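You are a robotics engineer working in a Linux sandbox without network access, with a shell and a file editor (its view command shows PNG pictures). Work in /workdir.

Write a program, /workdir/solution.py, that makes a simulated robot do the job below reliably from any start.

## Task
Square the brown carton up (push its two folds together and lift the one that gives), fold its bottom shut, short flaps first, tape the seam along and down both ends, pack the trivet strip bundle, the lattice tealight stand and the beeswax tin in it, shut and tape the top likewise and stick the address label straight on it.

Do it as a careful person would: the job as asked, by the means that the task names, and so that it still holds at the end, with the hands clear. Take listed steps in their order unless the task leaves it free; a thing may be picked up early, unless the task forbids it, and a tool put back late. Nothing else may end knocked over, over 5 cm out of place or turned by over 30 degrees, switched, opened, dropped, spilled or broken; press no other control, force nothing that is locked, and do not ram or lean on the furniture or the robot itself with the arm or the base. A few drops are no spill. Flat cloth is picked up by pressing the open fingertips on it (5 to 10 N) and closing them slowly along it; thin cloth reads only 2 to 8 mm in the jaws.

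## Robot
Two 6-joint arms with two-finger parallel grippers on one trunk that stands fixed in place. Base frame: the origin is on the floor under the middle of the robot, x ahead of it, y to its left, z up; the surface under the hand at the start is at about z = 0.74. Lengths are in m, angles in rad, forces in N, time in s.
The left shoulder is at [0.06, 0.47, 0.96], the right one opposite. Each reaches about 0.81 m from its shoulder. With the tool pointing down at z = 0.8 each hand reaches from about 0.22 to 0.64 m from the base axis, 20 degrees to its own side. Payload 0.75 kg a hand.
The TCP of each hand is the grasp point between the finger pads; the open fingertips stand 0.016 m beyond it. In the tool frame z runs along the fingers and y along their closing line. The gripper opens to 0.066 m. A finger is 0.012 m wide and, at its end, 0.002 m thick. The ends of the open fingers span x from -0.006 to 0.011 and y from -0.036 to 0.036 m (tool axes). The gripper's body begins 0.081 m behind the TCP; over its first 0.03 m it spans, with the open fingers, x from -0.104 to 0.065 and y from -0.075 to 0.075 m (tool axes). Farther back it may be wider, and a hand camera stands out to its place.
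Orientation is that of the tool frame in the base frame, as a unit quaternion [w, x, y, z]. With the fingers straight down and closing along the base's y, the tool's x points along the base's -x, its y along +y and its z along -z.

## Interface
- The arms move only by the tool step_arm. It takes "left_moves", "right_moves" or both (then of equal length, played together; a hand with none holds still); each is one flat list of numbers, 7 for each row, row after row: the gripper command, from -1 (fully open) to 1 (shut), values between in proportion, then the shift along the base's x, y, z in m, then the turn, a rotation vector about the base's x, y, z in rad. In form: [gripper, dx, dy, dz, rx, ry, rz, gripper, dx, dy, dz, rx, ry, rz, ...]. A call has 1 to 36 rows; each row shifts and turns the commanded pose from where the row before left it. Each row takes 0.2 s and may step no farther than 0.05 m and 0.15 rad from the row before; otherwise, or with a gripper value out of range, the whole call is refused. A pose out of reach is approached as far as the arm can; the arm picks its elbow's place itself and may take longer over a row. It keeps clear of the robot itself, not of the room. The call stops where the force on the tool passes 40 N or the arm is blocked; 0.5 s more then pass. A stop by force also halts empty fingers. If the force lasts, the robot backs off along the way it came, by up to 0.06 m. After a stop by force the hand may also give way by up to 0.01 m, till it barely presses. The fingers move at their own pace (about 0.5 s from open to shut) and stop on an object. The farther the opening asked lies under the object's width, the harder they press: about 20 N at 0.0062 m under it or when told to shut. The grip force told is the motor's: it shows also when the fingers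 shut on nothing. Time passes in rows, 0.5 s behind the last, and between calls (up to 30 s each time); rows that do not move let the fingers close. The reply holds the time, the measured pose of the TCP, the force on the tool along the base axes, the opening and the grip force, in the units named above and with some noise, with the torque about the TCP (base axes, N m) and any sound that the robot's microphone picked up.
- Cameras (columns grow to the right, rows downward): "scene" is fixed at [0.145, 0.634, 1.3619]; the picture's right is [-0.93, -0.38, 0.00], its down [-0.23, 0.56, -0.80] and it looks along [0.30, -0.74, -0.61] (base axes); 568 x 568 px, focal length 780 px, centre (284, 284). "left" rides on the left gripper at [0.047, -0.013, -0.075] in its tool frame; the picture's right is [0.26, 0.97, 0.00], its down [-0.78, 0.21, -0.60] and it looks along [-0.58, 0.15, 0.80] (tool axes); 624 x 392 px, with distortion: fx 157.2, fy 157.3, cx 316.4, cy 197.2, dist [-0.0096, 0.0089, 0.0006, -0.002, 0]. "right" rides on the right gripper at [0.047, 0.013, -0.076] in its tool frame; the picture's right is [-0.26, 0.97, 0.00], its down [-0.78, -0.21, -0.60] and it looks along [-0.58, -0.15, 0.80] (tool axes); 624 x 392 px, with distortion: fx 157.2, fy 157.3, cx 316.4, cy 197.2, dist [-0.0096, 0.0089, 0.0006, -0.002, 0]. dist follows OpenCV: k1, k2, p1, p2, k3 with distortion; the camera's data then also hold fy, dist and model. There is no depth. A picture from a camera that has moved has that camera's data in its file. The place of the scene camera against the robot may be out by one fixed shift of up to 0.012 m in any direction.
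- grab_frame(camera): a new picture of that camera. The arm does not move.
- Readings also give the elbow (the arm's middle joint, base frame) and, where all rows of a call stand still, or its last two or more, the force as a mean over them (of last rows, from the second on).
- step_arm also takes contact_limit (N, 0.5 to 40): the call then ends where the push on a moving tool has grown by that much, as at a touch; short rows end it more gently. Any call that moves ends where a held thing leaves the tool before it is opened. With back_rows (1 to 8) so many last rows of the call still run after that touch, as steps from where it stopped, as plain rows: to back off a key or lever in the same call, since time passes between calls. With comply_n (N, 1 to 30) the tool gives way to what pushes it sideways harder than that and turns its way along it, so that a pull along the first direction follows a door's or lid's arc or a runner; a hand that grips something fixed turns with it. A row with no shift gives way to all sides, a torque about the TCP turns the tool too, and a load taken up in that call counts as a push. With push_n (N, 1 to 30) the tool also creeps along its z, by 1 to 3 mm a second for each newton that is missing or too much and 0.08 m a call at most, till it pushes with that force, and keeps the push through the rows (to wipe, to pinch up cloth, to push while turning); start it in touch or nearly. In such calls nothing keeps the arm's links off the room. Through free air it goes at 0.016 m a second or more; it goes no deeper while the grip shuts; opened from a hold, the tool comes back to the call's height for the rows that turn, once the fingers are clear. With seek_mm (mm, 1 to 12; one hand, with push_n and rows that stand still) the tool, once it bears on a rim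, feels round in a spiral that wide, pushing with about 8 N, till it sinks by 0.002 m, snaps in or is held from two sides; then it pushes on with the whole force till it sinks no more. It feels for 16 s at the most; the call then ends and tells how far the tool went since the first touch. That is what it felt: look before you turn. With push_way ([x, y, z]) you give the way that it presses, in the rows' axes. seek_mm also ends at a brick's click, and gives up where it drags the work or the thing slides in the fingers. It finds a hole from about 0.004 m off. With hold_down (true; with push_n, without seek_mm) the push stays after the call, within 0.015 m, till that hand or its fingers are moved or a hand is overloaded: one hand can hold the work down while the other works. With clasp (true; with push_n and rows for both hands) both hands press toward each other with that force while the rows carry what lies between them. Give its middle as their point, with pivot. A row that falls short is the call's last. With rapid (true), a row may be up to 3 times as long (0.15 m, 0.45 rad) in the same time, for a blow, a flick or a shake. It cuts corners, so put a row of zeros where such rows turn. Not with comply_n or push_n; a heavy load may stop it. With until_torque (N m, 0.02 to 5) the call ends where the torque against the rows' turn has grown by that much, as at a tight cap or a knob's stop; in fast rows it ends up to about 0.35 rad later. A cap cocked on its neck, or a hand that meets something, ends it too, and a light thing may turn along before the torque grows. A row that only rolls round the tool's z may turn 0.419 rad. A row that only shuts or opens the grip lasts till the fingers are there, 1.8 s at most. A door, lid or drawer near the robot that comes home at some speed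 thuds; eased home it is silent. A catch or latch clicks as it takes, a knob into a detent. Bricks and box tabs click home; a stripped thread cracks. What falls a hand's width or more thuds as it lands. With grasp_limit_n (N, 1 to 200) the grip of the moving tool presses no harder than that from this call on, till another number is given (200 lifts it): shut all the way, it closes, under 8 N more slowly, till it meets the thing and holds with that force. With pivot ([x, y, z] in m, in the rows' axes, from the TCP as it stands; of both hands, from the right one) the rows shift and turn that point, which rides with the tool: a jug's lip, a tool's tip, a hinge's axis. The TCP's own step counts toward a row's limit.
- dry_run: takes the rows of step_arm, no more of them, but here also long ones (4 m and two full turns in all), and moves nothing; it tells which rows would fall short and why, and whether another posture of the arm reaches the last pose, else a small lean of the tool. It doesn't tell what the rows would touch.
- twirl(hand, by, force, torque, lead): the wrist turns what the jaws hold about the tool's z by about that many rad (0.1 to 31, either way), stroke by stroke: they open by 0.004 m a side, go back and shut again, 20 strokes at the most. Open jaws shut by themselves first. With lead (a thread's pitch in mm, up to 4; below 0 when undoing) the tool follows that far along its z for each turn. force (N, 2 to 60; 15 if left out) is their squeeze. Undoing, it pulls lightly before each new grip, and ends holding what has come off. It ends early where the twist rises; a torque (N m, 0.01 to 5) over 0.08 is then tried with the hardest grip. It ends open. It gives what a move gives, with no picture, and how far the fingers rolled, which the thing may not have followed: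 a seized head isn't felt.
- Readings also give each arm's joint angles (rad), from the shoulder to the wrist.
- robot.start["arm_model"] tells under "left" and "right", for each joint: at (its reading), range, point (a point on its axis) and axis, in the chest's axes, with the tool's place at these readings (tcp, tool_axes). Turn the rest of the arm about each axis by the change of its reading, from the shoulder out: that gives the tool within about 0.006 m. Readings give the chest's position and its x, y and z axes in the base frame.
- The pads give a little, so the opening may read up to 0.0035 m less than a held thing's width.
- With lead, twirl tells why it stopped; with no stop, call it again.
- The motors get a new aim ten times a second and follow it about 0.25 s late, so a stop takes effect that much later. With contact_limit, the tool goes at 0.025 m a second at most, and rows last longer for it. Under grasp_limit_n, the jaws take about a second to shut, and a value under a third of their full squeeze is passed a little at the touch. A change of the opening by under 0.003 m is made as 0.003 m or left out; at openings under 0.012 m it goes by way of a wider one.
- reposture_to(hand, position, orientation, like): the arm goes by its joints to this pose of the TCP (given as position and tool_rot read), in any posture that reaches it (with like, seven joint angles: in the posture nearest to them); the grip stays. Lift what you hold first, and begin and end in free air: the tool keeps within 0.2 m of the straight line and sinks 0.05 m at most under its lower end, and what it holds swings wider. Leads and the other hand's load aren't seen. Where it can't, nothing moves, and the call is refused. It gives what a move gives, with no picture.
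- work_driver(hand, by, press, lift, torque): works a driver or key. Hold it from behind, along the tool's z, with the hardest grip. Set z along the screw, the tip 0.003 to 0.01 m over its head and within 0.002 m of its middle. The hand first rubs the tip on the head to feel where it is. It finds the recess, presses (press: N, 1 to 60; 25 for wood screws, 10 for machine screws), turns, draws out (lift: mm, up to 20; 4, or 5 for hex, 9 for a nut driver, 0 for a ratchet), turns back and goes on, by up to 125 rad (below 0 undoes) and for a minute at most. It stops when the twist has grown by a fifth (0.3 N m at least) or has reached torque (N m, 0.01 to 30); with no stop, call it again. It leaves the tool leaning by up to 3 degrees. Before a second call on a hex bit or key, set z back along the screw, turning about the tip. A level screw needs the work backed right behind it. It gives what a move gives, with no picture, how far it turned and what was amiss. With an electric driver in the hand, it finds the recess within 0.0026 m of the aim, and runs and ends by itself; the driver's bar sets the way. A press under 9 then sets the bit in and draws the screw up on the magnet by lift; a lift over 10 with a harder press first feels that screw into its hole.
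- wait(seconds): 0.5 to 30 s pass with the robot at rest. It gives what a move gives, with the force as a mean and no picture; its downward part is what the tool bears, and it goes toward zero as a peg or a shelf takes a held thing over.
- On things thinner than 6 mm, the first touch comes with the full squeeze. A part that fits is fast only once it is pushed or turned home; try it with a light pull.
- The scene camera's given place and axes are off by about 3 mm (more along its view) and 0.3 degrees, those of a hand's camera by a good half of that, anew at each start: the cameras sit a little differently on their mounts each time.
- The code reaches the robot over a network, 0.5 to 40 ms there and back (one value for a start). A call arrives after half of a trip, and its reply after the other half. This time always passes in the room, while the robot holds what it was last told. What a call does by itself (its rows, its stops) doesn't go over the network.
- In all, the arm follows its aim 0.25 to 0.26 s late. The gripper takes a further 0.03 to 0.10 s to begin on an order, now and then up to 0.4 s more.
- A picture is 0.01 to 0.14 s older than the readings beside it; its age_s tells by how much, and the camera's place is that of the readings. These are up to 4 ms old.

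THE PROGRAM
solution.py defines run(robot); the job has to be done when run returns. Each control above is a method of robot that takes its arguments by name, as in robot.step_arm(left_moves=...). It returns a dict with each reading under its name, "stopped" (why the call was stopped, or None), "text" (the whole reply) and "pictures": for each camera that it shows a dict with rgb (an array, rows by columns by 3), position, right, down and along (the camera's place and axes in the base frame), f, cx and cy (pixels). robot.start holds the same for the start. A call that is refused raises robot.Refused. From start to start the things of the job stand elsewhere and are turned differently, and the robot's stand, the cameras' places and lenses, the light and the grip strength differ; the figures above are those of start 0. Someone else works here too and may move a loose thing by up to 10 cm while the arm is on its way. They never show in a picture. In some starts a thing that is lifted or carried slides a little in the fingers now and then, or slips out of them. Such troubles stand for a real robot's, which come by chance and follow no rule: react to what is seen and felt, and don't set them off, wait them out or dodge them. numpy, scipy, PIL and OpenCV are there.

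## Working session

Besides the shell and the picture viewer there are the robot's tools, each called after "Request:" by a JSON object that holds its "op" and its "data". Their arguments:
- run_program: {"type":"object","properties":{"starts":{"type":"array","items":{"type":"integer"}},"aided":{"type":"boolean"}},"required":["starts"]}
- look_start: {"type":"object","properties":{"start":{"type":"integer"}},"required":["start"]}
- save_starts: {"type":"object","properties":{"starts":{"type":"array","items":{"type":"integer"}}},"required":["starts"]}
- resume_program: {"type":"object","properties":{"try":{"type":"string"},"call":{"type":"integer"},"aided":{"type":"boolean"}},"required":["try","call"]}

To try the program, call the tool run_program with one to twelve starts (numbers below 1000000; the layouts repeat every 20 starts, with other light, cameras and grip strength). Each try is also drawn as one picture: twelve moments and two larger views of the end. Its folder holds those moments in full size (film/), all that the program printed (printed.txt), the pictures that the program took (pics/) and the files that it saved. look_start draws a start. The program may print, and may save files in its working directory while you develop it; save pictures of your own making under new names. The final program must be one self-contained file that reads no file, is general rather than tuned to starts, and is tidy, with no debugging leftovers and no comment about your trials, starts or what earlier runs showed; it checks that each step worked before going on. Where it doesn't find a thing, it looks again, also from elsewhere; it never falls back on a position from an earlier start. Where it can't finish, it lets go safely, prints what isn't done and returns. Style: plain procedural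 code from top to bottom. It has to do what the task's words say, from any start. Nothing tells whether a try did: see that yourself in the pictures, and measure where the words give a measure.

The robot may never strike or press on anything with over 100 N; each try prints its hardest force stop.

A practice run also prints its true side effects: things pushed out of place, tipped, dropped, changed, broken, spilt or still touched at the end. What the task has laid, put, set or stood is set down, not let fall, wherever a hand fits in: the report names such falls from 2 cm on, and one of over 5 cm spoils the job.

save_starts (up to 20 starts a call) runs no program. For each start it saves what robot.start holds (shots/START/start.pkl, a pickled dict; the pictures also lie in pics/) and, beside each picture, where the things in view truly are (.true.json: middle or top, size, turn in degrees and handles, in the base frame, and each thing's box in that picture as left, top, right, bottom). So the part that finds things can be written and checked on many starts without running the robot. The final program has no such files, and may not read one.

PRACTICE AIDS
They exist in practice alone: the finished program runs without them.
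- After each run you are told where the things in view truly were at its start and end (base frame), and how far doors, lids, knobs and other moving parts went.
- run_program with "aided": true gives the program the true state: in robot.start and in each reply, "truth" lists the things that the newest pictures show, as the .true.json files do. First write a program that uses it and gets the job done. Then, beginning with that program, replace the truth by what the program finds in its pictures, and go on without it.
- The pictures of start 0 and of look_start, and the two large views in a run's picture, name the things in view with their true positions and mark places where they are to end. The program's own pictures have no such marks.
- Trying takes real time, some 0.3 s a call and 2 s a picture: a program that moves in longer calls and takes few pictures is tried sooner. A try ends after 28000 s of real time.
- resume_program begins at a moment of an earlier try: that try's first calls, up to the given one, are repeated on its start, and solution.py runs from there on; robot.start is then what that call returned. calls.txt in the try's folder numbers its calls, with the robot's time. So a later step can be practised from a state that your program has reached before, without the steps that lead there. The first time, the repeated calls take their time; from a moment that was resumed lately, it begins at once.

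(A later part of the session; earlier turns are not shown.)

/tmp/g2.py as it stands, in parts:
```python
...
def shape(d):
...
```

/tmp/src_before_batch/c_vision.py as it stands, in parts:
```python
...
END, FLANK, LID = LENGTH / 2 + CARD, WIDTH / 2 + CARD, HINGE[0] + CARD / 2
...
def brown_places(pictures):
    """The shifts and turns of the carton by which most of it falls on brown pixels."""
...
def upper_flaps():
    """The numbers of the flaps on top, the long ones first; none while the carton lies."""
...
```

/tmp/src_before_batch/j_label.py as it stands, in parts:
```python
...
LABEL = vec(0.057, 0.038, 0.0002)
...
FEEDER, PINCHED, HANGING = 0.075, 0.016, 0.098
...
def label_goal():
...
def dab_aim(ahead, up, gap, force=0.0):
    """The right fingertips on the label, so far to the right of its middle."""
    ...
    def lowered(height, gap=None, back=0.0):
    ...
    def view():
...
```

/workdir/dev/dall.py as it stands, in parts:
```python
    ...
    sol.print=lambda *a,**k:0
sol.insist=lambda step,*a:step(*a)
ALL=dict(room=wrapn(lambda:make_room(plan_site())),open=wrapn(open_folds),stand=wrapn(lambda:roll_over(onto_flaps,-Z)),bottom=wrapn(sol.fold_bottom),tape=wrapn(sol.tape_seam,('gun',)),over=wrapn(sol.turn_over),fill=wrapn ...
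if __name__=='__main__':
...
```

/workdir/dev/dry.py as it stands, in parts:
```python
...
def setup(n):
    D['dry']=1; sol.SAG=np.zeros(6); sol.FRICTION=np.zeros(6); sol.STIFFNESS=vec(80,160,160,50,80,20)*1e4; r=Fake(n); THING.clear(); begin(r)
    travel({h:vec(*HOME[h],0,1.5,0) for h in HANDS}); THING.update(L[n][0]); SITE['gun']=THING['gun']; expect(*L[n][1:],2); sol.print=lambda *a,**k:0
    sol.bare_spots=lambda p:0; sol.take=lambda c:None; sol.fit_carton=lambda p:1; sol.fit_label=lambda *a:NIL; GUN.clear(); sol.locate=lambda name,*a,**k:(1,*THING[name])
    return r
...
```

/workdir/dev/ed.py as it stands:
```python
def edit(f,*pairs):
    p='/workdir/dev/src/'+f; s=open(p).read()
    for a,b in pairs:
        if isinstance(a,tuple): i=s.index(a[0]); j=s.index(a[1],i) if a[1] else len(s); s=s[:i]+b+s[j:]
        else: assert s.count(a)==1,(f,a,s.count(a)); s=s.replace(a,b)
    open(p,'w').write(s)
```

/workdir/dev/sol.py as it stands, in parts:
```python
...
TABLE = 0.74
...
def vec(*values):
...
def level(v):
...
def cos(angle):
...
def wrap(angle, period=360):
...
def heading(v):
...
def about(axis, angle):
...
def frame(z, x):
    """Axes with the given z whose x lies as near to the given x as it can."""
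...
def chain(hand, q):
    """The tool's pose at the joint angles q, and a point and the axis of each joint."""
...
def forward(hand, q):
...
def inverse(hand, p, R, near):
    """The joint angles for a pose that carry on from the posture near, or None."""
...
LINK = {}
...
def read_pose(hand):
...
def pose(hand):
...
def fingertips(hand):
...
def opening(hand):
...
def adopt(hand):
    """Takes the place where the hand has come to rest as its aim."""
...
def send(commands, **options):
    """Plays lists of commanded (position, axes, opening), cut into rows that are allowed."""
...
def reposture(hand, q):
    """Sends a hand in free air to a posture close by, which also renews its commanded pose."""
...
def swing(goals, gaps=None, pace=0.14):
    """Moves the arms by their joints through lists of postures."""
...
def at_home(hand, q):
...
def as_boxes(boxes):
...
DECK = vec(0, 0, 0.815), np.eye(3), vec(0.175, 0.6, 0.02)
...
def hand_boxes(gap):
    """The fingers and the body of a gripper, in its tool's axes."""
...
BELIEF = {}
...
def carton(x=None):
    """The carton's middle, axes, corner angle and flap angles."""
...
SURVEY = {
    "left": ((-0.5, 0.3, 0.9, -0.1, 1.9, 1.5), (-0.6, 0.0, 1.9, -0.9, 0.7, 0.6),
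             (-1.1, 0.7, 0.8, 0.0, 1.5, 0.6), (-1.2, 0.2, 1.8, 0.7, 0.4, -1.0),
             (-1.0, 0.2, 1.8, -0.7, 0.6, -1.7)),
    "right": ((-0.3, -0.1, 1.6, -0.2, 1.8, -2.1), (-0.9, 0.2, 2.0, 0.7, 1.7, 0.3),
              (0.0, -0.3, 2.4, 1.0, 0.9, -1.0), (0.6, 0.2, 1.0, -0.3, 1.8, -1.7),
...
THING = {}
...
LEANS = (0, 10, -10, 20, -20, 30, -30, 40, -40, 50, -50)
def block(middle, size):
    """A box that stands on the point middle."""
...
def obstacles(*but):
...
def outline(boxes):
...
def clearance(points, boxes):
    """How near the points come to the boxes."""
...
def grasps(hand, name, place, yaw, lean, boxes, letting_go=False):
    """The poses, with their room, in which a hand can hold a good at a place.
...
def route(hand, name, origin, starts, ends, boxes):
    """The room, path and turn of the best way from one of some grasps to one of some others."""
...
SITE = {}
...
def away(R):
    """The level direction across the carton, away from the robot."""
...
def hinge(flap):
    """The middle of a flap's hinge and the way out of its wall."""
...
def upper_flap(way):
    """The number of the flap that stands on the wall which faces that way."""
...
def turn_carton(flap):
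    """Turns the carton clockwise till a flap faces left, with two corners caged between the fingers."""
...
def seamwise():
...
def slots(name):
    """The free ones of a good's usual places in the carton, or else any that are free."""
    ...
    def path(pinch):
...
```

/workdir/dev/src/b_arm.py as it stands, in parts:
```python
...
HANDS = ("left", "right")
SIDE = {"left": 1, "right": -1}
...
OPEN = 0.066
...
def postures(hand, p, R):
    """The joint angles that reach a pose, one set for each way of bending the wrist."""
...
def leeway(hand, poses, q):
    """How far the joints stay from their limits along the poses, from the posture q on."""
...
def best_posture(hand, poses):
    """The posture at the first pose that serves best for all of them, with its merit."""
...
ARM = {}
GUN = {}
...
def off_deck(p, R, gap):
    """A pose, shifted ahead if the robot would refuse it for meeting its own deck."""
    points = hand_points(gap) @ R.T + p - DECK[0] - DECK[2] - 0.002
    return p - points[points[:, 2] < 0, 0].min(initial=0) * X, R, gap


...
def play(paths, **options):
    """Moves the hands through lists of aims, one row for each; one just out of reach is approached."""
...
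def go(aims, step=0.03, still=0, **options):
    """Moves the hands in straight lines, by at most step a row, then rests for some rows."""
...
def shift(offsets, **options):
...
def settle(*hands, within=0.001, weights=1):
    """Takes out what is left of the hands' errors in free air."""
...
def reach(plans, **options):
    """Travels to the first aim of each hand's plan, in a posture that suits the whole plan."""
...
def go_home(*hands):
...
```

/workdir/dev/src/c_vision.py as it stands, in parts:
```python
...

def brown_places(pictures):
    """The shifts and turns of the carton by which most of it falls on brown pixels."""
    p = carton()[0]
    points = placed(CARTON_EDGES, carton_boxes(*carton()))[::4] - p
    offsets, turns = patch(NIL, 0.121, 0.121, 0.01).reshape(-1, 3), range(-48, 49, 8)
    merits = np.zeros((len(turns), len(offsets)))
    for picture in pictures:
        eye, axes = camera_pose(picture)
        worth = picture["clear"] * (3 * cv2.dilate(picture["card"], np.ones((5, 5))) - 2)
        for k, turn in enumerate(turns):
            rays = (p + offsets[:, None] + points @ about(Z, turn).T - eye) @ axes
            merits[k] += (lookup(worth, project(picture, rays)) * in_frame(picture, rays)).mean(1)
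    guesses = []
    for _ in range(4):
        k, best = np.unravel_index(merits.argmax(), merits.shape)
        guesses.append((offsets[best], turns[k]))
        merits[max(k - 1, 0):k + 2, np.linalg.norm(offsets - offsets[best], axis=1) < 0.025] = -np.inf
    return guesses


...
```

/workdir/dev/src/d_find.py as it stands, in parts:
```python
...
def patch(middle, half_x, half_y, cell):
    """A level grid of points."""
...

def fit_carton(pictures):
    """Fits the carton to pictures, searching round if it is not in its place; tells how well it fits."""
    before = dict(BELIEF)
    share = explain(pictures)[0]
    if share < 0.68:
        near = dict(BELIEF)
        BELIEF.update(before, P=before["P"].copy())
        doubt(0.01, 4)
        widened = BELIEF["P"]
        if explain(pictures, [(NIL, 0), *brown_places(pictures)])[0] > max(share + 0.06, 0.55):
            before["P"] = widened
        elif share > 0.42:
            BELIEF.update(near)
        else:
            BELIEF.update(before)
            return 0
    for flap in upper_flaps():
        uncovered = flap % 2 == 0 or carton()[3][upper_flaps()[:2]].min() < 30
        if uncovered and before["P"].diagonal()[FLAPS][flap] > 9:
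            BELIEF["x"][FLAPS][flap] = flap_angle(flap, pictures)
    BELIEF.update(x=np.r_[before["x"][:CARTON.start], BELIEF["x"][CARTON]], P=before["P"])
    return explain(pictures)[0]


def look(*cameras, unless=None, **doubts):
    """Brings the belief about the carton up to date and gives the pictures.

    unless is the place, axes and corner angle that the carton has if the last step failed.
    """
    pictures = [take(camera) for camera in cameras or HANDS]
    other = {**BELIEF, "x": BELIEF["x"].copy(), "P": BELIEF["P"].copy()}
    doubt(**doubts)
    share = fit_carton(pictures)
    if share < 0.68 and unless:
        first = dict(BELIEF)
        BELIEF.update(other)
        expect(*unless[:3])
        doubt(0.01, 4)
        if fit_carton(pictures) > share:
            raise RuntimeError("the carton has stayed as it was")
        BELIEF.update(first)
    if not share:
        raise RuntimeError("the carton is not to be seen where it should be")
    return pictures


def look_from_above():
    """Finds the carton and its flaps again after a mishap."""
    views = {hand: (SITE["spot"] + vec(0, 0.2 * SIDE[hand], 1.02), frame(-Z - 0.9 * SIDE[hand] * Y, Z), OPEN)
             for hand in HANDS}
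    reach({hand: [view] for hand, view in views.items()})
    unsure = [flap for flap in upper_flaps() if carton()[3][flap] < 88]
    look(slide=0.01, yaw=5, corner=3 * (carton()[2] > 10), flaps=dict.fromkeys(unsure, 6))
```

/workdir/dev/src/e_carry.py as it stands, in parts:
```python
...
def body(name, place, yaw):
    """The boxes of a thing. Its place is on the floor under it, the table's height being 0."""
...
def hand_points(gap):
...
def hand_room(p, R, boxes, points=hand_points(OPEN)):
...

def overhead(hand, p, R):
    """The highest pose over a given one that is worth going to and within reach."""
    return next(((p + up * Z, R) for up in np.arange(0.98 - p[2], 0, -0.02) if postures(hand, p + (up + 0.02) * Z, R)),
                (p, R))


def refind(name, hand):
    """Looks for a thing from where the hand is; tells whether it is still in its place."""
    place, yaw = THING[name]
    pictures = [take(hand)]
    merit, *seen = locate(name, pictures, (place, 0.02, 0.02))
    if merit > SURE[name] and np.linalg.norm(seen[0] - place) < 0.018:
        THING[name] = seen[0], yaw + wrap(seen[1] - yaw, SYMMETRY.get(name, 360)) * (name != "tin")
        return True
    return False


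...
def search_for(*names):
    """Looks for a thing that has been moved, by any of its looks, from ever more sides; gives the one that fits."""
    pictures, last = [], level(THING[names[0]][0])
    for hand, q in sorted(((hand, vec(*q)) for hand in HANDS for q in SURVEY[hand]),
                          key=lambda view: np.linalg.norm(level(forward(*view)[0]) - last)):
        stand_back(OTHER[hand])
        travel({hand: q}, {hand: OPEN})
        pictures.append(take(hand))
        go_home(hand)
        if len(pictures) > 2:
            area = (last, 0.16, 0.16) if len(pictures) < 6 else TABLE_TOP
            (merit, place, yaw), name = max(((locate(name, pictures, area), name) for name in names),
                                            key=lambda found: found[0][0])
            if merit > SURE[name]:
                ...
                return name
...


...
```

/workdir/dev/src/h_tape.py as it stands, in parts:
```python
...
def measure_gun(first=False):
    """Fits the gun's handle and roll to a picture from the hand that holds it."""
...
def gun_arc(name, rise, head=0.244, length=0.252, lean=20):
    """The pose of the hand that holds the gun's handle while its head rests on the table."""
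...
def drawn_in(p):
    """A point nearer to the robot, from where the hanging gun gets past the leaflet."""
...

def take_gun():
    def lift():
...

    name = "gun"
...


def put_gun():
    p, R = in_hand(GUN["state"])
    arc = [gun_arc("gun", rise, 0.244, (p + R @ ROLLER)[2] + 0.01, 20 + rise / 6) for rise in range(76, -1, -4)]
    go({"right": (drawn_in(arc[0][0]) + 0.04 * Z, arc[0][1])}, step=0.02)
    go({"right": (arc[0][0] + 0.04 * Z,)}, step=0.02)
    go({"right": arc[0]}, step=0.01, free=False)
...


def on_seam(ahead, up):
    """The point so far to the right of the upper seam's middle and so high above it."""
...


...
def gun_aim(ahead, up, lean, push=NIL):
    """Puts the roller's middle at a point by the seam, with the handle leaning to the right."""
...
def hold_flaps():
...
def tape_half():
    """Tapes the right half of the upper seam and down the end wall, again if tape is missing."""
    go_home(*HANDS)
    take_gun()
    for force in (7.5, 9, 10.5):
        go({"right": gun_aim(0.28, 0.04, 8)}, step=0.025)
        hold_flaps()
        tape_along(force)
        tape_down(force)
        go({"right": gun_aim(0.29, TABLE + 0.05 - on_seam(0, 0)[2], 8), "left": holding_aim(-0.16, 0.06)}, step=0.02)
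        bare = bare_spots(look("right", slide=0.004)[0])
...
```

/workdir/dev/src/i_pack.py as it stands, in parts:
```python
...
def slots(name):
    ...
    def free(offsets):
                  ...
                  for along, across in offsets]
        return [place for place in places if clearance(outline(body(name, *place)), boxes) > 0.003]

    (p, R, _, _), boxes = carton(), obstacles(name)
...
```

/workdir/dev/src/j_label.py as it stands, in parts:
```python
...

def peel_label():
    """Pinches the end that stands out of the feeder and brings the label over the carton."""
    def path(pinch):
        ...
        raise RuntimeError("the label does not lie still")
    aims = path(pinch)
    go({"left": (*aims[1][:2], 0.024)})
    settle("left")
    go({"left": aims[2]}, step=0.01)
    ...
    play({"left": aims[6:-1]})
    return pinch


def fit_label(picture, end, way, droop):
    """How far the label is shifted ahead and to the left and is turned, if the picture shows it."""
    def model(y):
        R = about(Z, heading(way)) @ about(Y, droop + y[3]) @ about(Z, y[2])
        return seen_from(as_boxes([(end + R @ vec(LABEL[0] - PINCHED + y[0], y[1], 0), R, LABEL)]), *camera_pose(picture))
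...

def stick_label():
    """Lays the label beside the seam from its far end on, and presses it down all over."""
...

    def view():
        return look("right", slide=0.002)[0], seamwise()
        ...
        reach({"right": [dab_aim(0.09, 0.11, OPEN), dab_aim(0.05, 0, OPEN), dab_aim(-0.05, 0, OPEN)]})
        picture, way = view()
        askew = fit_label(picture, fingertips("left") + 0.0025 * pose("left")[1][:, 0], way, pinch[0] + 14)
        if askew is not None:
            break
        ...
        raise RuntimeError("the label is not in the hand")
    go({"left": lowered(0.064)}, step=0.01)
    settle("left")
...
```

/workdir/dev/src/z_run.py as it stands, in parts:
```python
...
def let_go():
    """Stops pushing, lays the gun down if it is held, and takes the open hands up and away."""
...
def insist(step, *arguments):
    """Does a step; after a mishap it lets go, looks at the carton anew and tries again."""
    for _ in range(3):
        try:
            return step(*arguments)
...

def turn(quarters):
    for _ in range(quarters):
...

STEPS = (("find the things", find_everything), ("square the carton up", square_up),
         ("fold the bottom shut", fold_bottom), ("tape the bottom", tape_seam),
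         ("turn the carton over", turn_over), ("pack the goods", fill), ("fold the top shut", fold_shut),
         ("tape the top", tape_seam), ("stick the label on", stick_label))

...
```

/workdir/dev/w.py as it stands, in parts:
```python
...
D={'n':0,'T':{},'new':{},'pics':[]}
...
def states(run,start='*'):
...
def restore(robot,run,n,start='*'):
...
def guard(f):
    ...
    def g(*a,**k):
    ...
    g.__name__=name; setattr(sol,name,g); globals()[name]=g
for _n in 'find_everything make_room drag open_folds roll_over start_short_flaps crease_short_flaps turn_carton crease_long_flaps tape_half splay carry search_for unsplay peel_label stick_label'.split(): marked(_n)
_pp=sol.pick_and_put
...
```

```bash
cd /workdir; cat > /tmp/t.py <<'E'
import sys; sys.path.insert(0,'/workdir/dev')
from w import *
for st,n in ((25,421),(44,437),(47,451),(46,426)):
    restore(None,89,n,st); p,R,c,f=carton(); print(st,p,round(heading(R[:,0]),1),round(c,1),f[:4].round(),THING['trivet'],'zero',BELIEF['x'][[0,6]])
    boxes=obstacles('trivet'); S=slots('trivet'); print('  slots',len(S))
    for lean in LEANS[:7]:
        a=grasps('right','trivet',*THING['trivet'],lean,boxes)
        o='  lean %3d pick %s ends'%(lean,[round(g[0]*1000) for g in a])
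        for s in S:
            e=grasps('right','trivet',*s,lean,boxes,True); o+=' %s>%.0f'%([round(g[0]*1000) for g in e[:3]],1000*route('right','trivet',THING['trivet'],a,e,boxes)[0])
        print(o)
E
python3 /tmp/t.py
```

```text
25 [ 0.3211 -0.1687  0.7948] -92.3 88.8 [-58.   1. -53.   1.] (array([0.3  , 0.033, 0.   ]), np.float64(180.0)) zero [0.0305 0.004 ]
  slots 0
  lean   0 pick [18, 17] ends
  lean  10 pick [15, 13] ends
  lean -10 pick [17, 15] ends
  lean  20 pick [12] ends
  lean -20 pick [15, 13] ends
  lean  30 pick [] ends
  lean -30 pick [] ends
44 [ 0.3219 -0.1709  0.7932] -91.7 88.6 [-63.  -1. -54.   2.] (array([0.48 , 0.013, 0.   ]), np.float64(-45.0)) zero [0.0064 0.0535]
  slots 0
  lean   0 pick [] ends
  lean  10 pick [] ends
  lean -10 pick [] ends
  lean  20 pick [] ends
  lean -20 pick [] ends
  lean  30 pick [] ends
  lean -30 pick [] ends
47 [ 0.3198 -0.1736  0.7923] -92.2 88.8 [-63.   1. -53.   1.] (array([0.36 , 0.026, 0.   ]), np.float64(270.0)) zero [-0.0181  0.0494]
  slots 0
  lean   0 pick [7] ends
  lean  10 pick [] ends
  lean -10 pick [9] ends
  lean  20 pick [] ends
  lean -20 pick [] ends
  lean  30 pick [] ends
  lean -30 pick [] ends
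46 [ 0.3238 -0.1726  0.7917] -90.9 89.4 [-59.  -1. -54.   1.] (array([0.28 , 0.022, 0.   ]), np.float64(90.0)) zero [0.0051 0.023 ]
  slots 5
  lean   0 pick [23] ends [7]>7 [7]>7 [7]>7 [6]>6 [6]>6
  lean  10 pick [28] ends []>0 []>0 []>0 []>0 []>0
  lean -10 pick [3] ends []>0 []>0 []>0 []>0 []>0
  lean  20 pick [] ends []>0 []>0 []>0 []>0 []>0
  lean -20 pick [] ends []>0 []>0 []>0 [5]>0 [5]>0
  lean  30 pick [] ends []>0 []>0 []>0 []>0 []>0
  lean -30 pick [] ends []>0 []>0 []>0 []>0 []>0
```

```bash
cd /workdir; dev/f 89 35 | sed -n '/STOP 209/,$p' | cut -c1-140 | head -60; python3 dev/sh.py 89 35 322 333; grep -n "^33[0-2] " runs/089_start35/calls.txt | cut -c1-200; ls runs/089_start35/pics | tail -8; ls runs/089_start35/film
```

```text
 STOP 209 step_arm stopped in row 6 right hand: the held thing left the tool; the commanded pose is now the measured one []
Trying again as a move was cut short stopped in row 6 right hand: the held thing left the tool; the commanded pose is now the measured one.
 RETRY at call 209 ['tape_half' 1888 'take_gun' 1782 'play' 323 'follow' 297 'send' 266]
look_from_above n=221 0.319 -0.170 0.861 yaw 94 c 88 f 1 0 1 0 53 89 53 87 | err -2 -0 0 a 0.3 c 0
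gun n=230 h [-8 -1 19] swing 8 twist -1 err [-4 2 2]
hold_flaps n=234 0.319 -0.170 0.861 yaw 94 c 88 f 1 0 1 0 53 88 53 88 | err -2 0 0 a 0.5 c 0
hold_flaps n=239 0.320 -0.169 0.861 yaw 94 c 88 f 1 1 1 0 89 90 90 90 | err -1 2 -0 a 0.5 c 0
gun n=241 h [-10 0 19] swing 8 twist -1 err [-1 3 1]
 heard 245 rip
 heard 246 rip rip rip
gun n=251 h [-9 -0 20] swing 6 twist -2 err [0 0 -1]
 heard 254 rip
gun n=255 h [-10 -2 19] swing 6 twist -7 err [1 2 1]
 heard 259 rip
gun n=261 h [-9 -1 19] swing 6 twist -7 err [1 3 2]
 heard 262 rip rip
 heard 264 snap
tape_half n=266 0.321 -0.172 0.862 yaw 96 c 88 f 1 0 1 0 90 90 90 90 | err 0 -0 0 a 0.2 c 0
 tape [0.68 0.66 0.64 0.63 0.58 0.55 0.63 0.6 0.58]
MARK tape_half call 272 t 547.1
approach n=276 0.319 -0.171 0.861 yaw 96 c 88 f 2 0 0 0 90 90 90 90 | err -2 1 0 a 0.2 c 0
turn_carton n=286 0.334 -0.169 0.862 yaw 0 c 88 f 1 0 1 0 90 90 90 90 | err -1 1 0 a 0.4 c 0
MARK turn_carton call 286 t 570.7
approach n=290 0.333 -0.169 0.862 yaw 1 c 88 f 1 0 0 -0 90 90 90 90 | err -2 1 0 a 0.3 c 0
turn_carton n=300 0.320 -0.169 0.862 yaw -85 c 88 f 1 0 0 -0 90 90 90 90 | err -1 1 0 a 0.3 c 0
MARK turn_carton call 300 t 596.5
gun n=309 h [-10 -0 18] swing -1 twist -1 err [-2 3 1]
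hold_flaps n=314 0.319 -0.169 0.862 yaw -85 c 88 f 1 0 0 0 90 90 90 90 | err -2 0 1 a 0.3 c 0
hold_flaps n=319 0.322 -0.171 0.861 yaw -85 c 88 f 1 0 0 1 90 90 90 90 | err -1 2 0 a 0.4 c 0
gun n=321 h [-11 0 18] swing 2 twist -1 err [0 3 0]
 heard 326 rip
 heard 327 rip rip rip
 heard 331 snap thud
 STOP 331 step_arm stopped in row 1 right hand: the held thing left the tool; the commanded pose is now the measured one []
Trying again as a move was cut short stopped in row 1 right hand: the held thing left the tool; the commanded pose is now the measured one.
 RETRY at call 331 ['tape_half' 1893 'tape_down' 1860 'go' 333 'play' 323 'follow' 297 'send' 266]
look_from_above n=342 0.322 -0.171 0.861 yaw -85 c 88 f 1 0 0 1 90 90 90 90 | err 35 -231 2 a 9.1 c 0
Stopped as the carton is not to be seen where it should be Not done: tape the bottom turn the carton over pack the goods fold the top shut t
 RETRY at call 342 ['tape_seam' 2193 'insist' 2159 'look_from_above' 1034 'look' 1024]
322 638.0 l tip [312 -86 915] lag [ 0  3 -1] push [ 0  0 -9] F [-2  6 19] bias [-1 -1  1]| r tip [ 319 -210 1171] lag [ 3 -1 -3] push [0 0 0] F [6 4 1] bias [ -5   1 -10]|
323 638.7 l tip [312 -86 915] lag [ 0  3 -1] push [ 0  0 -9] F [-2  7 19] bias [-1 -1  1]| r tip [ 317 -207 1172] lag [ 1  3 -2] push [0 0 0] F [ 2  0 -7] bias [  4  -6 -10]|
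324 639.5 l tip [312 -86 915] lag [ 0  3 -1] push [ 0  0 -9] F [-2  5 18] bias [-1 -1  1]| r tip [ 316 -209 1175] lag [-1  0  1] push [0 0 0] F [7 7 3] bias [  1 -14  -9]|
325 640.6 l tip [312 -86 915] lag [ 0  3 -1] push [ 0  0 -9] F [-2  6 19] bias [-1 -1  1]| r tip [ 318 -209 1162] lag [1 0 1] push [ 0  0 -2] F [7 6 4] bias [  1 -14  -9]|
326 641.7 l tip [312 -86 915] lag [ 0  3 -1] push [ 0  0 -9] F [-1  6 18] bias [-1 -1  1]| r tip [ 317 -210 1162] lag [ 0 -1  0] push [ 0  0 -8] F [2 2 2] bias [  1 -14  -9]|
327 648.3 l tip [312 -86 915] lag [ 0  3 -1] push [ 0  0 -9] F [-2  5 19] bias [-1 -1  1]| r tip [ 327 -310 1160] lag [ 1  0 -6] push [ 0  0 -8] F [3 2 0] bias [  1 -14  -9]|
328 650.2 l tip [312 -86 915] lag [ 0  3 -1] push [ 0  0 -9] F [-2  5 18] bias [-1 -1  1]| r tip [ 332 -367 1166] lag [1 2 2] push [0 0 0] F [7 2 1] bias [  1 -14  -9]|
329 651.1 l tip [315 -92 928] lag [ 0 -2  0] push [0 0 0] F [ 0  0 -4] bias [-1 -1  1]| r tip [ 332 -367 1166] lag [0 2 2] push [0 0 0] F [7 2 2] bias [  1 -14  -9]|
330 652.8 l tip [310 -35 927] lag [ 0  1 -1] push [0 0 0] F [ 4 -8 -3] bias [-1 -1  1]| r tip [ 341 -495 1092] lag [-2  0  4] push [0 0 0] F [-1  1  1] bias [  1 -14  -9]|
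331 654.2 l tip [310 -36 924] lag [ 0 -1 46] push [0 0 0] F [ 1 -1 -1] bias [ 0 -1 -1]| r tip [ 343 -500 1073] lag [ -4  50 135] push [0 0 0] F [-1  0  1] bias [ 2 -4 -8]|
332 655.8 l tip [310 -18 975] lag [ 2 -3  9] push [0 0 0] F [ 5 -7 -2] bias [ 0 -1 -1]| r tip [ 343 -500 1073] lag [0 0 0] push [0 0 0] F [1 0 0] bias [ 2 -4 -8]|
333 656.5 l tip [311 -18 979] lag [ 3 -3 10] push [0 0 0] F [ 0 -1 -4] bias [ 0 -1 -1]| r tip [ 343 -500 1073] lag [0 0 0] push [0 0 0] F [0 0 0] bias [ 2 -4 -8]|
330:330 652.8 s step_arm
331:331 654.2 s step_arm
332:332 655.8 s step_arm
363_left.json
363_left.png
365_right.json
365_right.png
386_left.json
386_left.png
387_right.json
387_right.png
00_0s.png
01_23s.png
02_48s.png
03_94s.png
04_118s.png
05_145s.png
06_184s.png
07_235s.png
08_318s.png
09_447s.png
10_555s.png
11_683s.png
```

```bash
cd /workdir; python3 - <<'E'
import cv2,numpy as np
d='/workdir/runs/089_start35/'
a=cv2.imread(d+'film/11_683s.png'); print(a.shape)
ims=[cv2.imread(d+'pics/386_left.png'),cv2.imread(d+'pics/387_right.png')]
a=cv2.resize(a,(int(a.shape[1]*784/a.shape[0]),784))
cv2.imwrite('/tmp/m.png',np.hstack([a,np.vstack(ims)]))
import sys; sys.path.insert(0,'/workdir/dev')
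from w import *
S=states(89,35); print(S[342]['T']['red tape gun'])
print(S[221]['T']['red tape gun'], S[230]['T']['red tape gun'])
E
```

```text
(400, 640, 3)
{'name': 'red tape gun', 'centre': [0.318, -0.187, 1.104], 'size': [0.307, 0.125, 0.058], 'yaw': 106.0, 'tilt': 93, 'foot_top_z': [0.938, 1.271], 'handles': [[0.327, -0.23, 1.188]]}
{'name': 'red tape gun', 'centre': [0.584, -0.496, 0.769], 'size': [0.307, 0.125, 0.058], 'yaw': 4.0, 'tilt': 0, 'foot_top_z': [0.74, 0.798], 'handles': [[0.492, -0.52, 0.769]]} {'name': 'red tape gun', 'centre': [0.571, -0.498, 0.951], 'size': [0.307, 0.125, 0.058], 'yaw': 2.0, 'tilt': 79, 'foot_top_z': [0.794, 1.108], 'handles': [[0.555, -0.516, 1.043]]}
```

View /tmp/m.png

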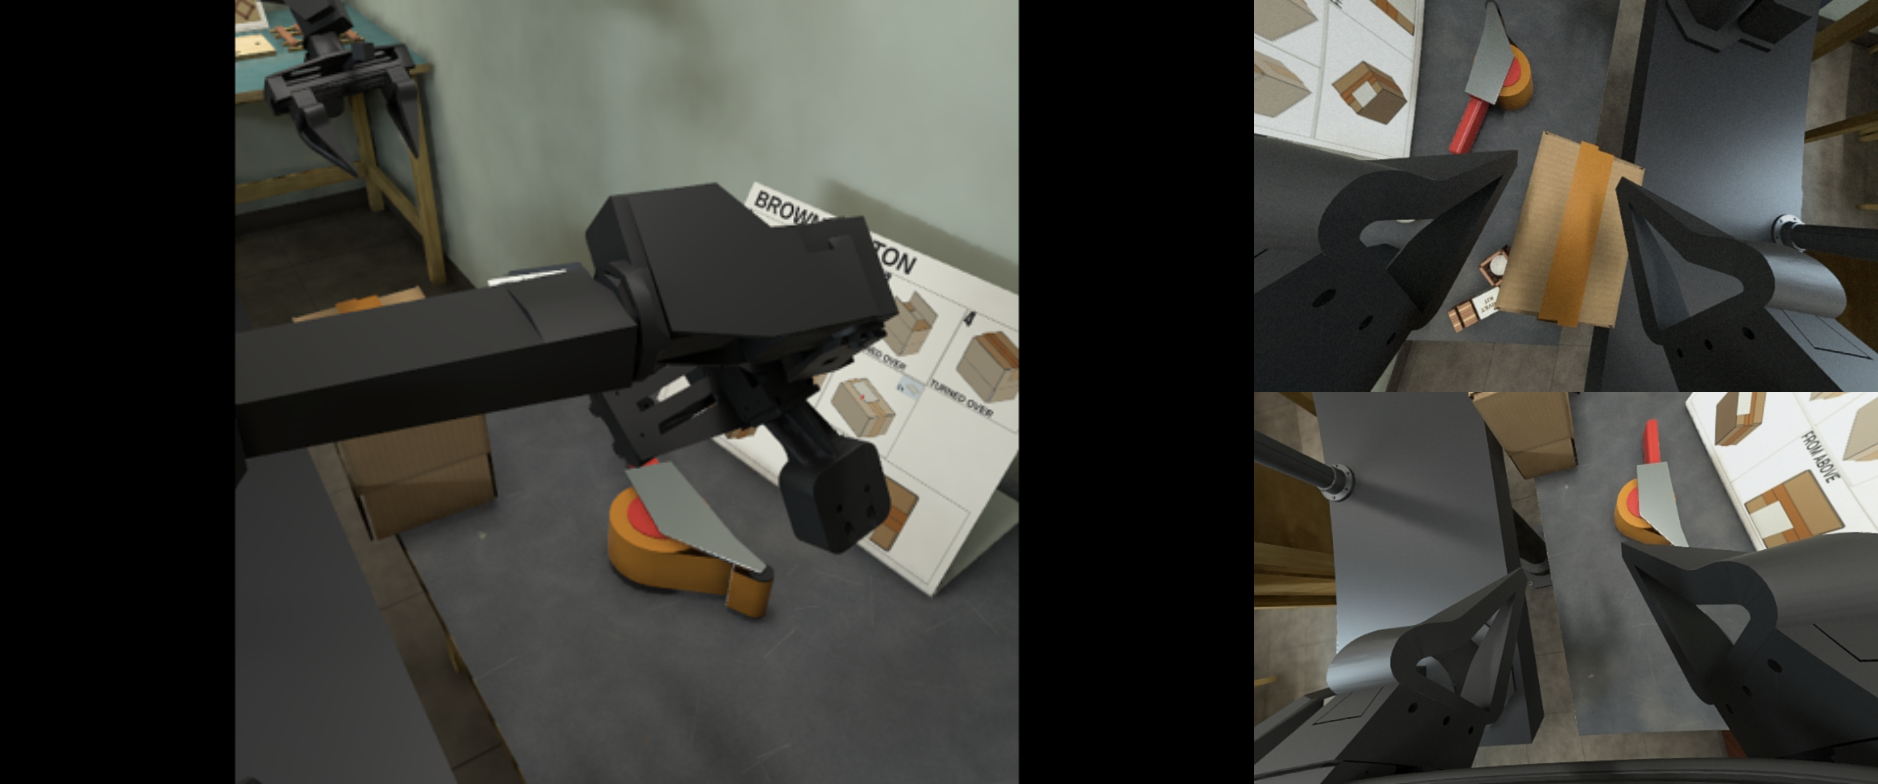

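```bash
cd /workdir; sed -n 1542p dev/sol.py; cat > /tmp/t.py <<'E'
import sys; sys.path.insert(0,'/workdir/dev')
from w import *
S=states(89,25)
for n in (350,351):
    s=S[n]; LINK['reading']=s['reading']; BELIEF.update(s['BELIEF']); a=s['ARM']['left']; p,R=a['sent']; print(n,'sent',p,'z',R[:,2],'x',R[:,0],'gap',a['gap'],'aim',a['p'],'read',read_pose('left')[0])
    for k,b in enumerate(hand_boxes(a['gap'])[8:]):
        P=outline([b])@R.T+p; print('  box',k,'clear %.4f'%clearance(P,as_boxes([DECK])),P.min(0))
    q=inverse('left',p,R,a['q']); print('  q',q,'wrist',chain('left',q)[2][3:])
print(BELIEF['x'][:6])
E
python3 /tmp/t.py
```

```text
    go(aims(path[-1], force=7, up=-0.003), step=0.005)
350 sent [ 0.2413 -0.0615  0.8484] z [-0.0904 -0.9808 -0.1728] x [ 0.0983  0.1639 -0.9816] gap 0.032 aim [ 0.2715 -0.0448  0.8377] read [ 0.2475 -0.053   0.8369]
  box 0 clear 0.0021 [0.1727 0.007  0.8351]
  box 1 clear 0.0416 [0.2166 0.0159 0.7957]
  box 2 clear 0.0492 [0.2064 0.0213 0.8602]
  box 3 clear 0.0399 [0.2086 0.0411 0.8262]
  q [-1.0343  0.7261  1.9055  0.7585 -1.0006 -0.2649] wrist [[0.2345 0.1766 0.9703]
 [0.2594 0.1347 0.883 ]
 [0.2504 0.0366 0.8657]]
351 sent [ 0.2435 -0.0618  0.8309] z [-0.0905 -0.9811 -0.1712] x [ 0.0978  0.1623 -0.9819] gap 0.032 aim [ 0.2715 -0.0448  0.8197] read [ 0.2473 -0.0528  0.8262]
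  box 0 clear 0.0020 [0.1748 0.0068 0.8174]
  box 1 clear 0.0438 [0.2188 0.0157 0.7779]
  box 2 clear 0.0448 [0.2086 0.0212 0.8425]
  box 3 clear 0.0404 [0.2108 0.0409 0.8084]
  q [-1.0298  0.7801  1.883   0.7494 -1.0267 -0.2414] wrist [[0.2379 0.1739 0.9539]
 [0.2616 0.1345 0.8651]
 [0.2525 0.0364 0.848 ]]
[ 0.0307 -0.0069 -0.0037 -0.0548  0.017  -0.0311]
```

```bash
cd /workdir; dev/f 87 46 | sed -n '/gun n=227/,/STOP/p' | cut -c1-140; python3 dev/sh.py 87 46 243 250 right; grep -h "left the tool" runs/*/printed.txt | grep STOP | wc -l; grep "STOP.*left the tool" runs/*/printed.txt | cut -c1-90; grep -c "^gun n=" runs/08[5-9]*/printed.txt | tr '\n' ' ' | sed 's/runs\///g; s/\/printed.txt//g'
```

```text
gun n=227 h [-9 2 15] swing -6 twist -1 err [-5 -3 -1]
hold_flaps n=232 0.320 -0.168 0.861 yaw 92 c 89 f 1 2 0 -0 52 87 52 88 | err 1 -1 -1 a 0.4 c 0
hold_flaps n=237 0.323 -0.168 0.860 yaw 92 c 89 f 1 2 0 -0 90 90 90 90 | err 2 -0 -1 a 0.2 c 0
gun n=239 h [-7 0 15] swing -5 twist -1 err [-4 0 -2]
 heard 241 rip
 heard 243 rip rip rip
gun n=248 h [-9 1 18] swing -6 twist -1 err [-3 -2 -5]
 heard 249 snap
 STOP 249 step_arm stopped in row 2 right hand: the held thing left the tool; the commanded pose is now the measured one []
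243 516.7 r tip [ 324 -307 1157] lag [ 3 -2 -5] push [ 0  0 -8] F [ 2  2 -1] bias [-4  1 -6]|
244 518.6 r tip [ 326 -363 1159] lag [ 2 -1  0] push [0 0 0] F [7 2 2] bias [-4  1 -6]|
245 519.6 r tip [ 325 -363 1160] lag [ 1 -1  1] push [0 0 0] F [7 1 1] bias [-4  1 -6]|
246 521.3 r tip [ 329 -491 1085] lag [ 0 -4 -2] push [0 0 0] F [ 2  0 -1] bias [-4  1 -6]|
247 523.0 r tip [ 332 -543  943] lag [ 2 -1 -3] push [0 0 0] F [-5  5 -3] bias [ 0  4 -6]|
248 523.0 r tip [ 332 -543  943] lag [ 2 -1 -3] push [0 0 0] F [-5  5 -3] bias [ 2  5 -5]|
249 525.3 r tip [ 332 -529  941] lag [2 0 0] push [0 0 0] F [0 0 0] bias [ 2  5 -5]|
250 526.8 r tip [ 332 -529  941] lag [0 0 0] push [0 0 0] F [1 0 0] bias [ 2  5 -5]|
5
runs/079_start35/printed.txt:   STOP 460 step_arm stopped in row 5 (left hand): the held t
runs/079_start35/printed.txt:   STOP 526 step_arm stopped in row 5 (left hand): the held t
runs/087_start46/printed.txt:   STOP 249 step_arm stopped in row 2 (right hand): the held 
runs/089_start35/printed.txt:   STOP 209 step_arm stopped in row 6 (right hand): the held 
runs/089_start35/printed.txt:   STOP 331 step_arm stopped in row 1 (right hand): the held 
085_start41:10 085_start42:10 085_start46:0 085_start47:0 085_start50:0 085_start53:0 086_start25:0 086_start32:0 086_start41:20 086_start46:0 086_start47:0 086_start50:10 087_start25:10 087_start32:24 087_start43:20 087_start46:3 087_start47:10 087_start50:10 088_start0:0 089_start25:10 089_start35:7 089_start44:10 089_start46:20 089_start47:10 089_start50:0 
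```

```bash
cd /workdir; cat > /tmp/e.py <<'E'
import sys; sys.path.insert(0,'/workdir/dev')
from ed import edit
edit('b_arm.py',("- DECK[2] - 0.002","- DECK[2] - vec(0.007, 0, 0.004)"))
edit('i_pack.py',("""        return [place for place in places if clearance(outline(body(name, *place)), boxes) > 0.003]
""","""        return [(place, yaw) for place, yaw in places
                if clearance(outline(body(name, place + 0.008 * Z, yaw)), boxes) > 0.003]
"""))
edit('e_carry.py',(('def overhead(','def refind('),'''def overhead(hand, p, R):
    """The highest pose over a given one that is worth going to and within reach."""
    usable = [q for q in postures(hand, p, R) if leeway(hand, [(p, R)], q) > -0.06]
    for up in np.arange(0.98 - p[2], 0, -0.02):
        if usable and all(leeway(hand, [(p + (up + 0.02) * Z, R)], q) > -0.1 for q in usable):
            return p + up * Z, R
    return p, R


'''))
edit('c_vision.py',("def brown_places(pictures):","def brown_places(pictures, far):"),
("patch(NIL, 0.121, 0.121, 0.01).reshape(-1, 3), range(-48, 49, 8)","patch(NIL, 0.121, far, 0.01).reshape(-1, 3), range(-48, 49, 8)"))
edit('d_find.py',("def fit_carton(pictures):","def fit_carton(pictures, far=0.121):"),("*brown_places(pictures)]","*brown_places(pictures, far)]"),
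("def look(*cameras, unless=None, **doubts):","def look(*cameras, unless=None, far=0.121, **doubts):"),
("    share = fit_carton(pictures)\n    if share < 0.68 and unless","    share = fit_carton(pictures, far)\n    if share < 0.68 and unless"),
(('def look_from_above():',None),'''def look_from_above():
    """Finds the carton and its flaps again after a mishap."""
    views = {hand: (SITE["spot"] + vec(0, 0.2 * SIDE[hand], 1.06), frame(-Z - 0.8 * SIDE[hand] * Y, Z), OPEN)
             for hand in HANDS}
    reach({hand: [view] for hand, view in views.items()})
    unsure = [flap for flap in upper_flaps() if carton()[3][flap] < 88]
    look(far=0.35, slide=0.01, yaw=5, corner=3 * (carton()[2] > 10), flaps=dict.fromkeys(unsure, 6))


'''))
edit('h_tape.py',
(('def take_gun():','def put_gun():'),'''def take_gun(name="gun"):
    """Grips the handle and lifts it till the gun hangs, leaning round what stands near."""
    def lift(first_lean):
        return [gun_arc(name, rise, 0.244 - 0.0015 * rise, lean=np.interp(rise, (20, 70), (first_lean, 20)))
                for rise in range(0, 73, 4)]

    def merit(lean):
        room = min(hand_room(*aim, obstacles(name), hand_points(0.05)) for aim in lift(lean)[::2])
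        return min(room, 0.006, 0.1 * best_posture("right", lift(lean))[0] + 0.006)

    lean = max((20, 0, 35, -20, -35), key=merit)
    reach({"right": [(lift(lean)[0][0] + 0.1 * Z, lift(lean)[0][1], OPEN), *lift(lean)]})
    GUN["state"] = vec(-0.006, 0, 0.016, 0, -0.05, 0)
    if not refind(name, "right"):
        raise RuntimeError("the tape gun has been moved")
    arc = lift(lean)
    go({"right": (arc[0][0] + 0.04 * Z, arc[0][1], 0.05)})
    settle("right", within=0.002)
    go({"right": arc[0]}, step=0.015)
    go({"right": (None, None, 0)}, still=3)
    play({"right": arc}, free=False)
    shift({"right": 0.07 * Z}, step=0.012, still=2)
    measure_gun(first=True)
    del THING[name]
    THING["gun"] = SITE["gun"]


'''),
('''    go_home(*HANDS)
    take_gun()
    for force in (7.5, 9, 10.5):
        go({"right": gun_aim(0.28, 0.04, 8)}, step=0.025)
        hold_flaps()
''','''    go_home(*HANDS)
    for force in (7.5, 9, 10.5):
        hold_flaps()
        if not GUN:
            take_gun()
            go({"right": (drawn_in(ARM["right"]["p"]),)}, step=0.025)
        go({"right": gun_aim(0.28, 0.04, 8)}, step=0.025)
'''),
('''def on_seam(''','''def fetch_gun():
    """Brings a gun that has been dropped or moved back to its place."""
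    THING.pop("upturned gun", None)
    take_gun(search_for("gun", "upturned gun"))
    clear_of_carton()
    put_gun()


def clear_of_carton():
    """Raises the hanging gun over the carton, if it is near, and takes it to the right."""
    p = ARM["right"]["p"]
    if p[1] > SITE["gun"][0][1] + 0.1:
        go({"right": (level(p) + max(p[2], carton()[0][2] + LID + 0.29) * Z,)}, step=0.02)
    goal = gun_arc("gun", 76)
    goal = level(drawn_in(goal[0])) + max(ARM["right"]["p"][2], goal[0][2] + 0.04) * Z, goal[1]
    go({"right": goal}, step=0.02)


def on_seam('''))
E
python3 /tmp/e.py; sed -n '/^def let_go/,/^def turn(/p' dev/src/z_run.py | head -5
```

```text
def let_go():
    """Stops pushing, lays the gun down if it is held, and takes the open hands up and away."""
    for hand in HANDS:
        if hand == "right" and GUN and opening(hand) > 0.015:
            go({hand: gun_aim(0.28, 0.04, 8)}, step=0.02, free=False)
```

```bash
cd /workdir; cat > /tmp/e.py <<'E'
import sys; sys.path.insert(0,'/workdir/dev')
from ed import edit
edit('h_tape.py',
(('def fetch_gun():','def on_seam('),'''def fetch_gun():
    """Brings a gun that has been dropped or moved back to its place."""
    THING.pop("upturned gun", None)
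    take_gun(search_for("gun", "upturned gun"))
    put_gun()


'''),
('''    go({"right": (drawn_in(arc[0][0]) + 0.04 * Z, arc[0][1])}, step=0.02)
''','''    over = postures("right", drawn_in(arc[0][0]) + 0.04 * Z, arc[0][1])[int(ARM["right"]["q"][4] < 0)]
    swing({"right": [over]}, pace=0.1)
'''))
edit('z_run.py',(('def let_go():','def turn(quarters)'),'''def let_go():
    """Stops pushing, lays the gun down if it is held, and takes the open hands up and away."""
    if GUN and ARM["right"]["gap"] == 0 and opening("right") > 0.015:
        with contextlib.suppress(RuntimeError):
            go({"right": gun_aim(0.28, 0.04, 8)}, step=0.02, free=False)
        put_gun()
    elif GUN:
        THING["gun"] = level(fingertips("right") + 0.1 * pose("right")[1][:, 2]), 0
    for hand in HANDS:
        with contextlib.suppress(RuntimeError):
            p, R = pose(hand)
            go({hand: (p - 0.03 * R[:, 2] + 0.02 * Z, R)}, step=0.01, free=False)
            go({hand: overhead(hand, ARM[hand]["p"], R)}, step=0.02, free=False)
        swing({hand: [at_home(hand, ARM[hand]["q"])]}, {hand: OPEN})
        reposture(hand, ARM[hand]["q"])


def recover():
    """After a mishap: lets go, finds the carton anew and puts the gun and the carton back."""
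    let_go()
    look_from_above()
    if GUN:
        fetch_gun()
    strayed = np.linalg.norm(level(carton()[0]) - SITE["spot"]) > 0.025
    if upper_flaps() and carton()[3].min() > -30:
        left = min(upper_flaps(), key=lambda flap: abs(wrap(heading(hinge(flap)[1]) - 90)))
        if strayed or hinge(left)[1][1] < cos(10):
            with contextlib.suppress(RuntimeError):
                turn_carton(left)


def insist(step, *arguments, tries=5):
    for attempt in range(1, tries + 1):
        try:
            if attempt > 1:
                recover()
            return step(*arguments)
        except RuntimeError as trouble:
            if attempt == tries:
                raise
            print(f"Trying again, as {trouble}.")


'''))
E
python3 /tmp/e.py; dev/build; cat > /tmp/t.py <<'E'
import sys; sys.path.insert(0,'/workdir/dev')
from dry import *
r=setup(2)
tall=as_boxes([block(vec(0.32,-0.17,TABLE),vec(0.24,0.24,0.245))])
for h in HANDS:
    for q in SURVEY[h]:
        q=vec(*q); p,R=forward(h,q); worst=1
        for t in np.linspace(0,1,12):
            qq=at_home(h,q)*(1-t)+t*q; pp,RR,pts,_=chain(h,qq); arm=np.vstack([np.linspace(pts[2],pts[4],8)])
            worst=min(worst,hand_room(pp,RR,tall),clearance(arm,tall)-0.045)
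        print(h,q,p,R[:,2].round(1),'room %.3f'%worst)
E
python3 /tmp/t.py
```

```text
left [-0.5  0.3  0.9 -0.1  1.9  1.5] [0.431  0.2458 1.1388] [-0.  -0.1 -1. ] room 0.100
left [-0.6  0.   1.9 -0.9  0.7  0.6] [0.3845 0.1257 1.0378] [ 0.2 -0.8 -0.6] room 0.100
left [-1.1  0.7  0.8  0.   1.5  0.6] [ 0.3168 -0.0346  0.9743] [ 0.1 -0.1 -1. ] room 0.001
left [-1.2  0.2  1.8  0.7  0.4 -1. ] [ 0.3001 -0.009   0.9865] [ 0.5 -0.6 -0.7] room 0.002
left [-1.   0.2  1.8 -0.7  0.6 -1.7] [0.2716 0.0059 0.9701] [ 0.  -0.7 -0.7] room 0.027
right [-0.3 -0.1  1.6 -0.2  1.8 -2.1] [ 0.332  -0.5946  1.092 ] [-0.2 -0.1 -1. ] room 0.100
right [-0.9  0.2  2.   0.7  1.7  0.3] [ 0.3157 -0.5867  0.9582] [ 0.2  0.8 -0.5] room 0.100
right [ 0.  -0.3  2.4  1.   0.9 -1. ] [ 0.3517 -0.3382  0.9769] [ 0.3  0.7 -0.7] room 0.008
right [ 0.6  0.2  1.  -0.3  1.8 -1.7] [ 0.4413 -0.2789  1.161 ] [ 0.3 -0.2 -0.9] room 0.100
right [ 0.6  0.2  1.4 -0.2  1.7 -0.4] [ 0.4011 -0.2844  1.0399] [-0.  -0.3 -1. ] room 0.033
right [ 0.9  0.3  1.4 -0.1  1.3  1. ] [ 0.3681 -0.1127  0.9933] [ 0.2  0.1 -1. ] room -0.012
```

```bash
cd /workdir; cat > /tmp/e.py <<'E'
import sys; sys.path.insert(0,'/workdir/dev')
from ed import edit
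edit('z_run.py',(('    strayed = ','def insist'),'''    if upper_flaps() and carton()[3].min() > -30:
        strayed = np.linalg.norm(level(carton()[0]) - SITE["spot"]) > 0.025
        if strayed or hinge(upper_flap(Y))[1][1] < cos(12):
            with contextlib.suppress(RuntimeError):
                turn_carton(upper_flap(Y))


'''),
('''STEPS = (''','''def put_label_on():
    stick_label(*insist(take_label, tries=3))


STEPS = ('''),('label on", stick_label))','label on", put_label_on))'))
edit('e_carry.py',('''    for hand, q in sorted(((hand, vec(*q)) for hand in HANDS for q in SURVEY[hand]),
                          key=lambda view: np.linalg.norm(level(forward(*view)[0]) - last)):
''','''    views = [(hand, vec(*q)) for hand in HANDS for q in SURVEY[hand] if hand_room(*forward(hand, q), obstacles()) > 0.025]
    for hand, q in sorted(views, key=lambda view: np.linalg.norm(level(forward(*view)[0]) - last)):
'''))
edit('j_label.py',
('''def peel_label():
    """Pinches the end that stands out of the feeder and brings the label over the carton."""''','''def take_label():
    """Pinches the end that stands out of the feeder and brings the label over the carton.

    Gives the pinch, and how the label lies in it.
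    """'''),
('''    for _ in range(3):
        pinch = max(''','''    go_home(*HANDS)
    for _ in range(3):
        pinch = max('''),
('''    aims = path(pinch)
''','''    aims = path(pinch)
    reach({"right": [dab_aim(0.09, 0.11, OPEN), dab_aim(0.05, 0, OPEN), dab_aim(-0.05, 0, OPEN)]})
'''),
('''    return pinch


''','''    picture = look("right", slide=0.002)[0]
    askew = fit_label(picture, fingertips("left") + 0.0025 * pose("left")[1][:, 0], pinch[0] + 14)
    if askew is None:
        raise RuntimeError("the label is not in the hand")
    return pinch, askew


'''),
('def fit_label(picture, end, way, droop):','def fit_label(picture, end, droop):'),
('R = about(Z, heading(way)) @ about(Y, droop','R = about(Z, heading(seamwise())) @ about(Y, droop'),
('def stick_label():','def stick_label(pinch, askew):'),
(('    def view():','    go({"left": lowered(0.064)}'),''),
('''    picture, way = view()
    askew = fit_label(picture, label_goal()[0] - (LABEL[0] - PINCHED) * way, way, 0)
    if askew is None or abs(askew[2]) > 5:''','''    picture = look("right", slide=0.002)[0]
    lie = fit_label(picture, label_goal()[0] - (LABEL[0] - PINCHED) * seamwise(), 0)
    if lie is None or abs(lie[2]) > 5:'''))
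E
python3 /tmp/e.py; dev/build; sed -i 's/unsplay peel_label stick_label/unsplay take_label stick_label fetch_gun recover/' dev/w.py; sed -i 's/label=wrapn(stick_label,/label=wrapn(sol.put_label_on,/; s/sol.insist=lambda step,\*a:step(\*a)/sol.insist=lambda step,*a,**k:step(*a)/' dev/dall.py; sed -i 's/sol.fit_carton=lambda p:1/sol.fit_carton=lambda *p:1/' dev/dry.py; dev/dsum 6 10 12 15; grep MARK runs/089_start46/printed.txt | sed -n 8,14p
```

```text
6 room[l:tin r:sta] fill[l:tin r:tin l:tri r:tri l:sta r:sta]
10 room[l:sta l:tri] fill[l:tri r:tri l:tin r:tin l:sta r:sta]
12 room[l:tin]
     over room 5l lim -0.03 r 0.44 hh 199 body 73 fill[l:tri r:tri r:tin l:sta r:sta]
     fill room 17r lim 0.19 r 0.59 hh 1 body -2     
15 room[l:sta l:tin] fill[l:tri r:tri l:tin r:tin l:sta r:sta]
MARK start_short_flaps call 159 t 312.1
MARK crease_short_flaps call 172 t 363.6
MARK turn_carton call 183 t 387.6
MARK crease_long_flaps call 203 t 438.3
MARK turn_carton call 216 t 463.5
MARK tape_half call 268 t 551.7
MARK turn_carton call 279 t 572.1
```

```bash
cd /workdir; cat >> dev/w.py <<'E'

def drop_at(fn,k,hand='right',gap=0.034):
    """dev: opens the hand after the k-th move made inside function fn, as a stand-in for a slip"""
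    f=sol.follow; st={'k':k}
    def g(paths,**kw):
        r=f(paths,**kw)
        if any(t.name==fn for t in traceback.extract_stack()):
            st['k']-=1
            if st['k']==0:
                sol.follow=f; a=ARM[hand]; p,R=a['sent']; sol.send({hand:[(p,R,gap)]*3+[(p,R,a['gap'])]*3})
                for h in paths: adopt(h)
                print('DROP',fn,k,'call',D['n']); raise RuntimeError('test drop')
        return r
    sol.follow=g
def where_gun():
    g=D['T'].get('red tape gun'); print('   gun truly',g['handles'],g['yaw'],g['tilt'])
_sf=sol.search_for
def dsf(*names):
    r=_sf(*names); print('   found',r,THING[r])
    if 'gun' in r and not D.get('dry'): where_gun()
    return r
sol.search_for=dsf
E
cat > solution.py <<'E'
import sys; sys.path.insert(0,'/workdir/dev')
from w import *
def job(robot):
    restore(robot,89,216,46)
    for fn,k in (('tape_down',2),('tape_down',3),('tape_along',1),('tape_down',7),('put_gun',1),('take_gun',7)):
        drop_at(fn,k); sol.insist(sol.tape_half)
run=guard(job)
E
```

```text
(no output)
```

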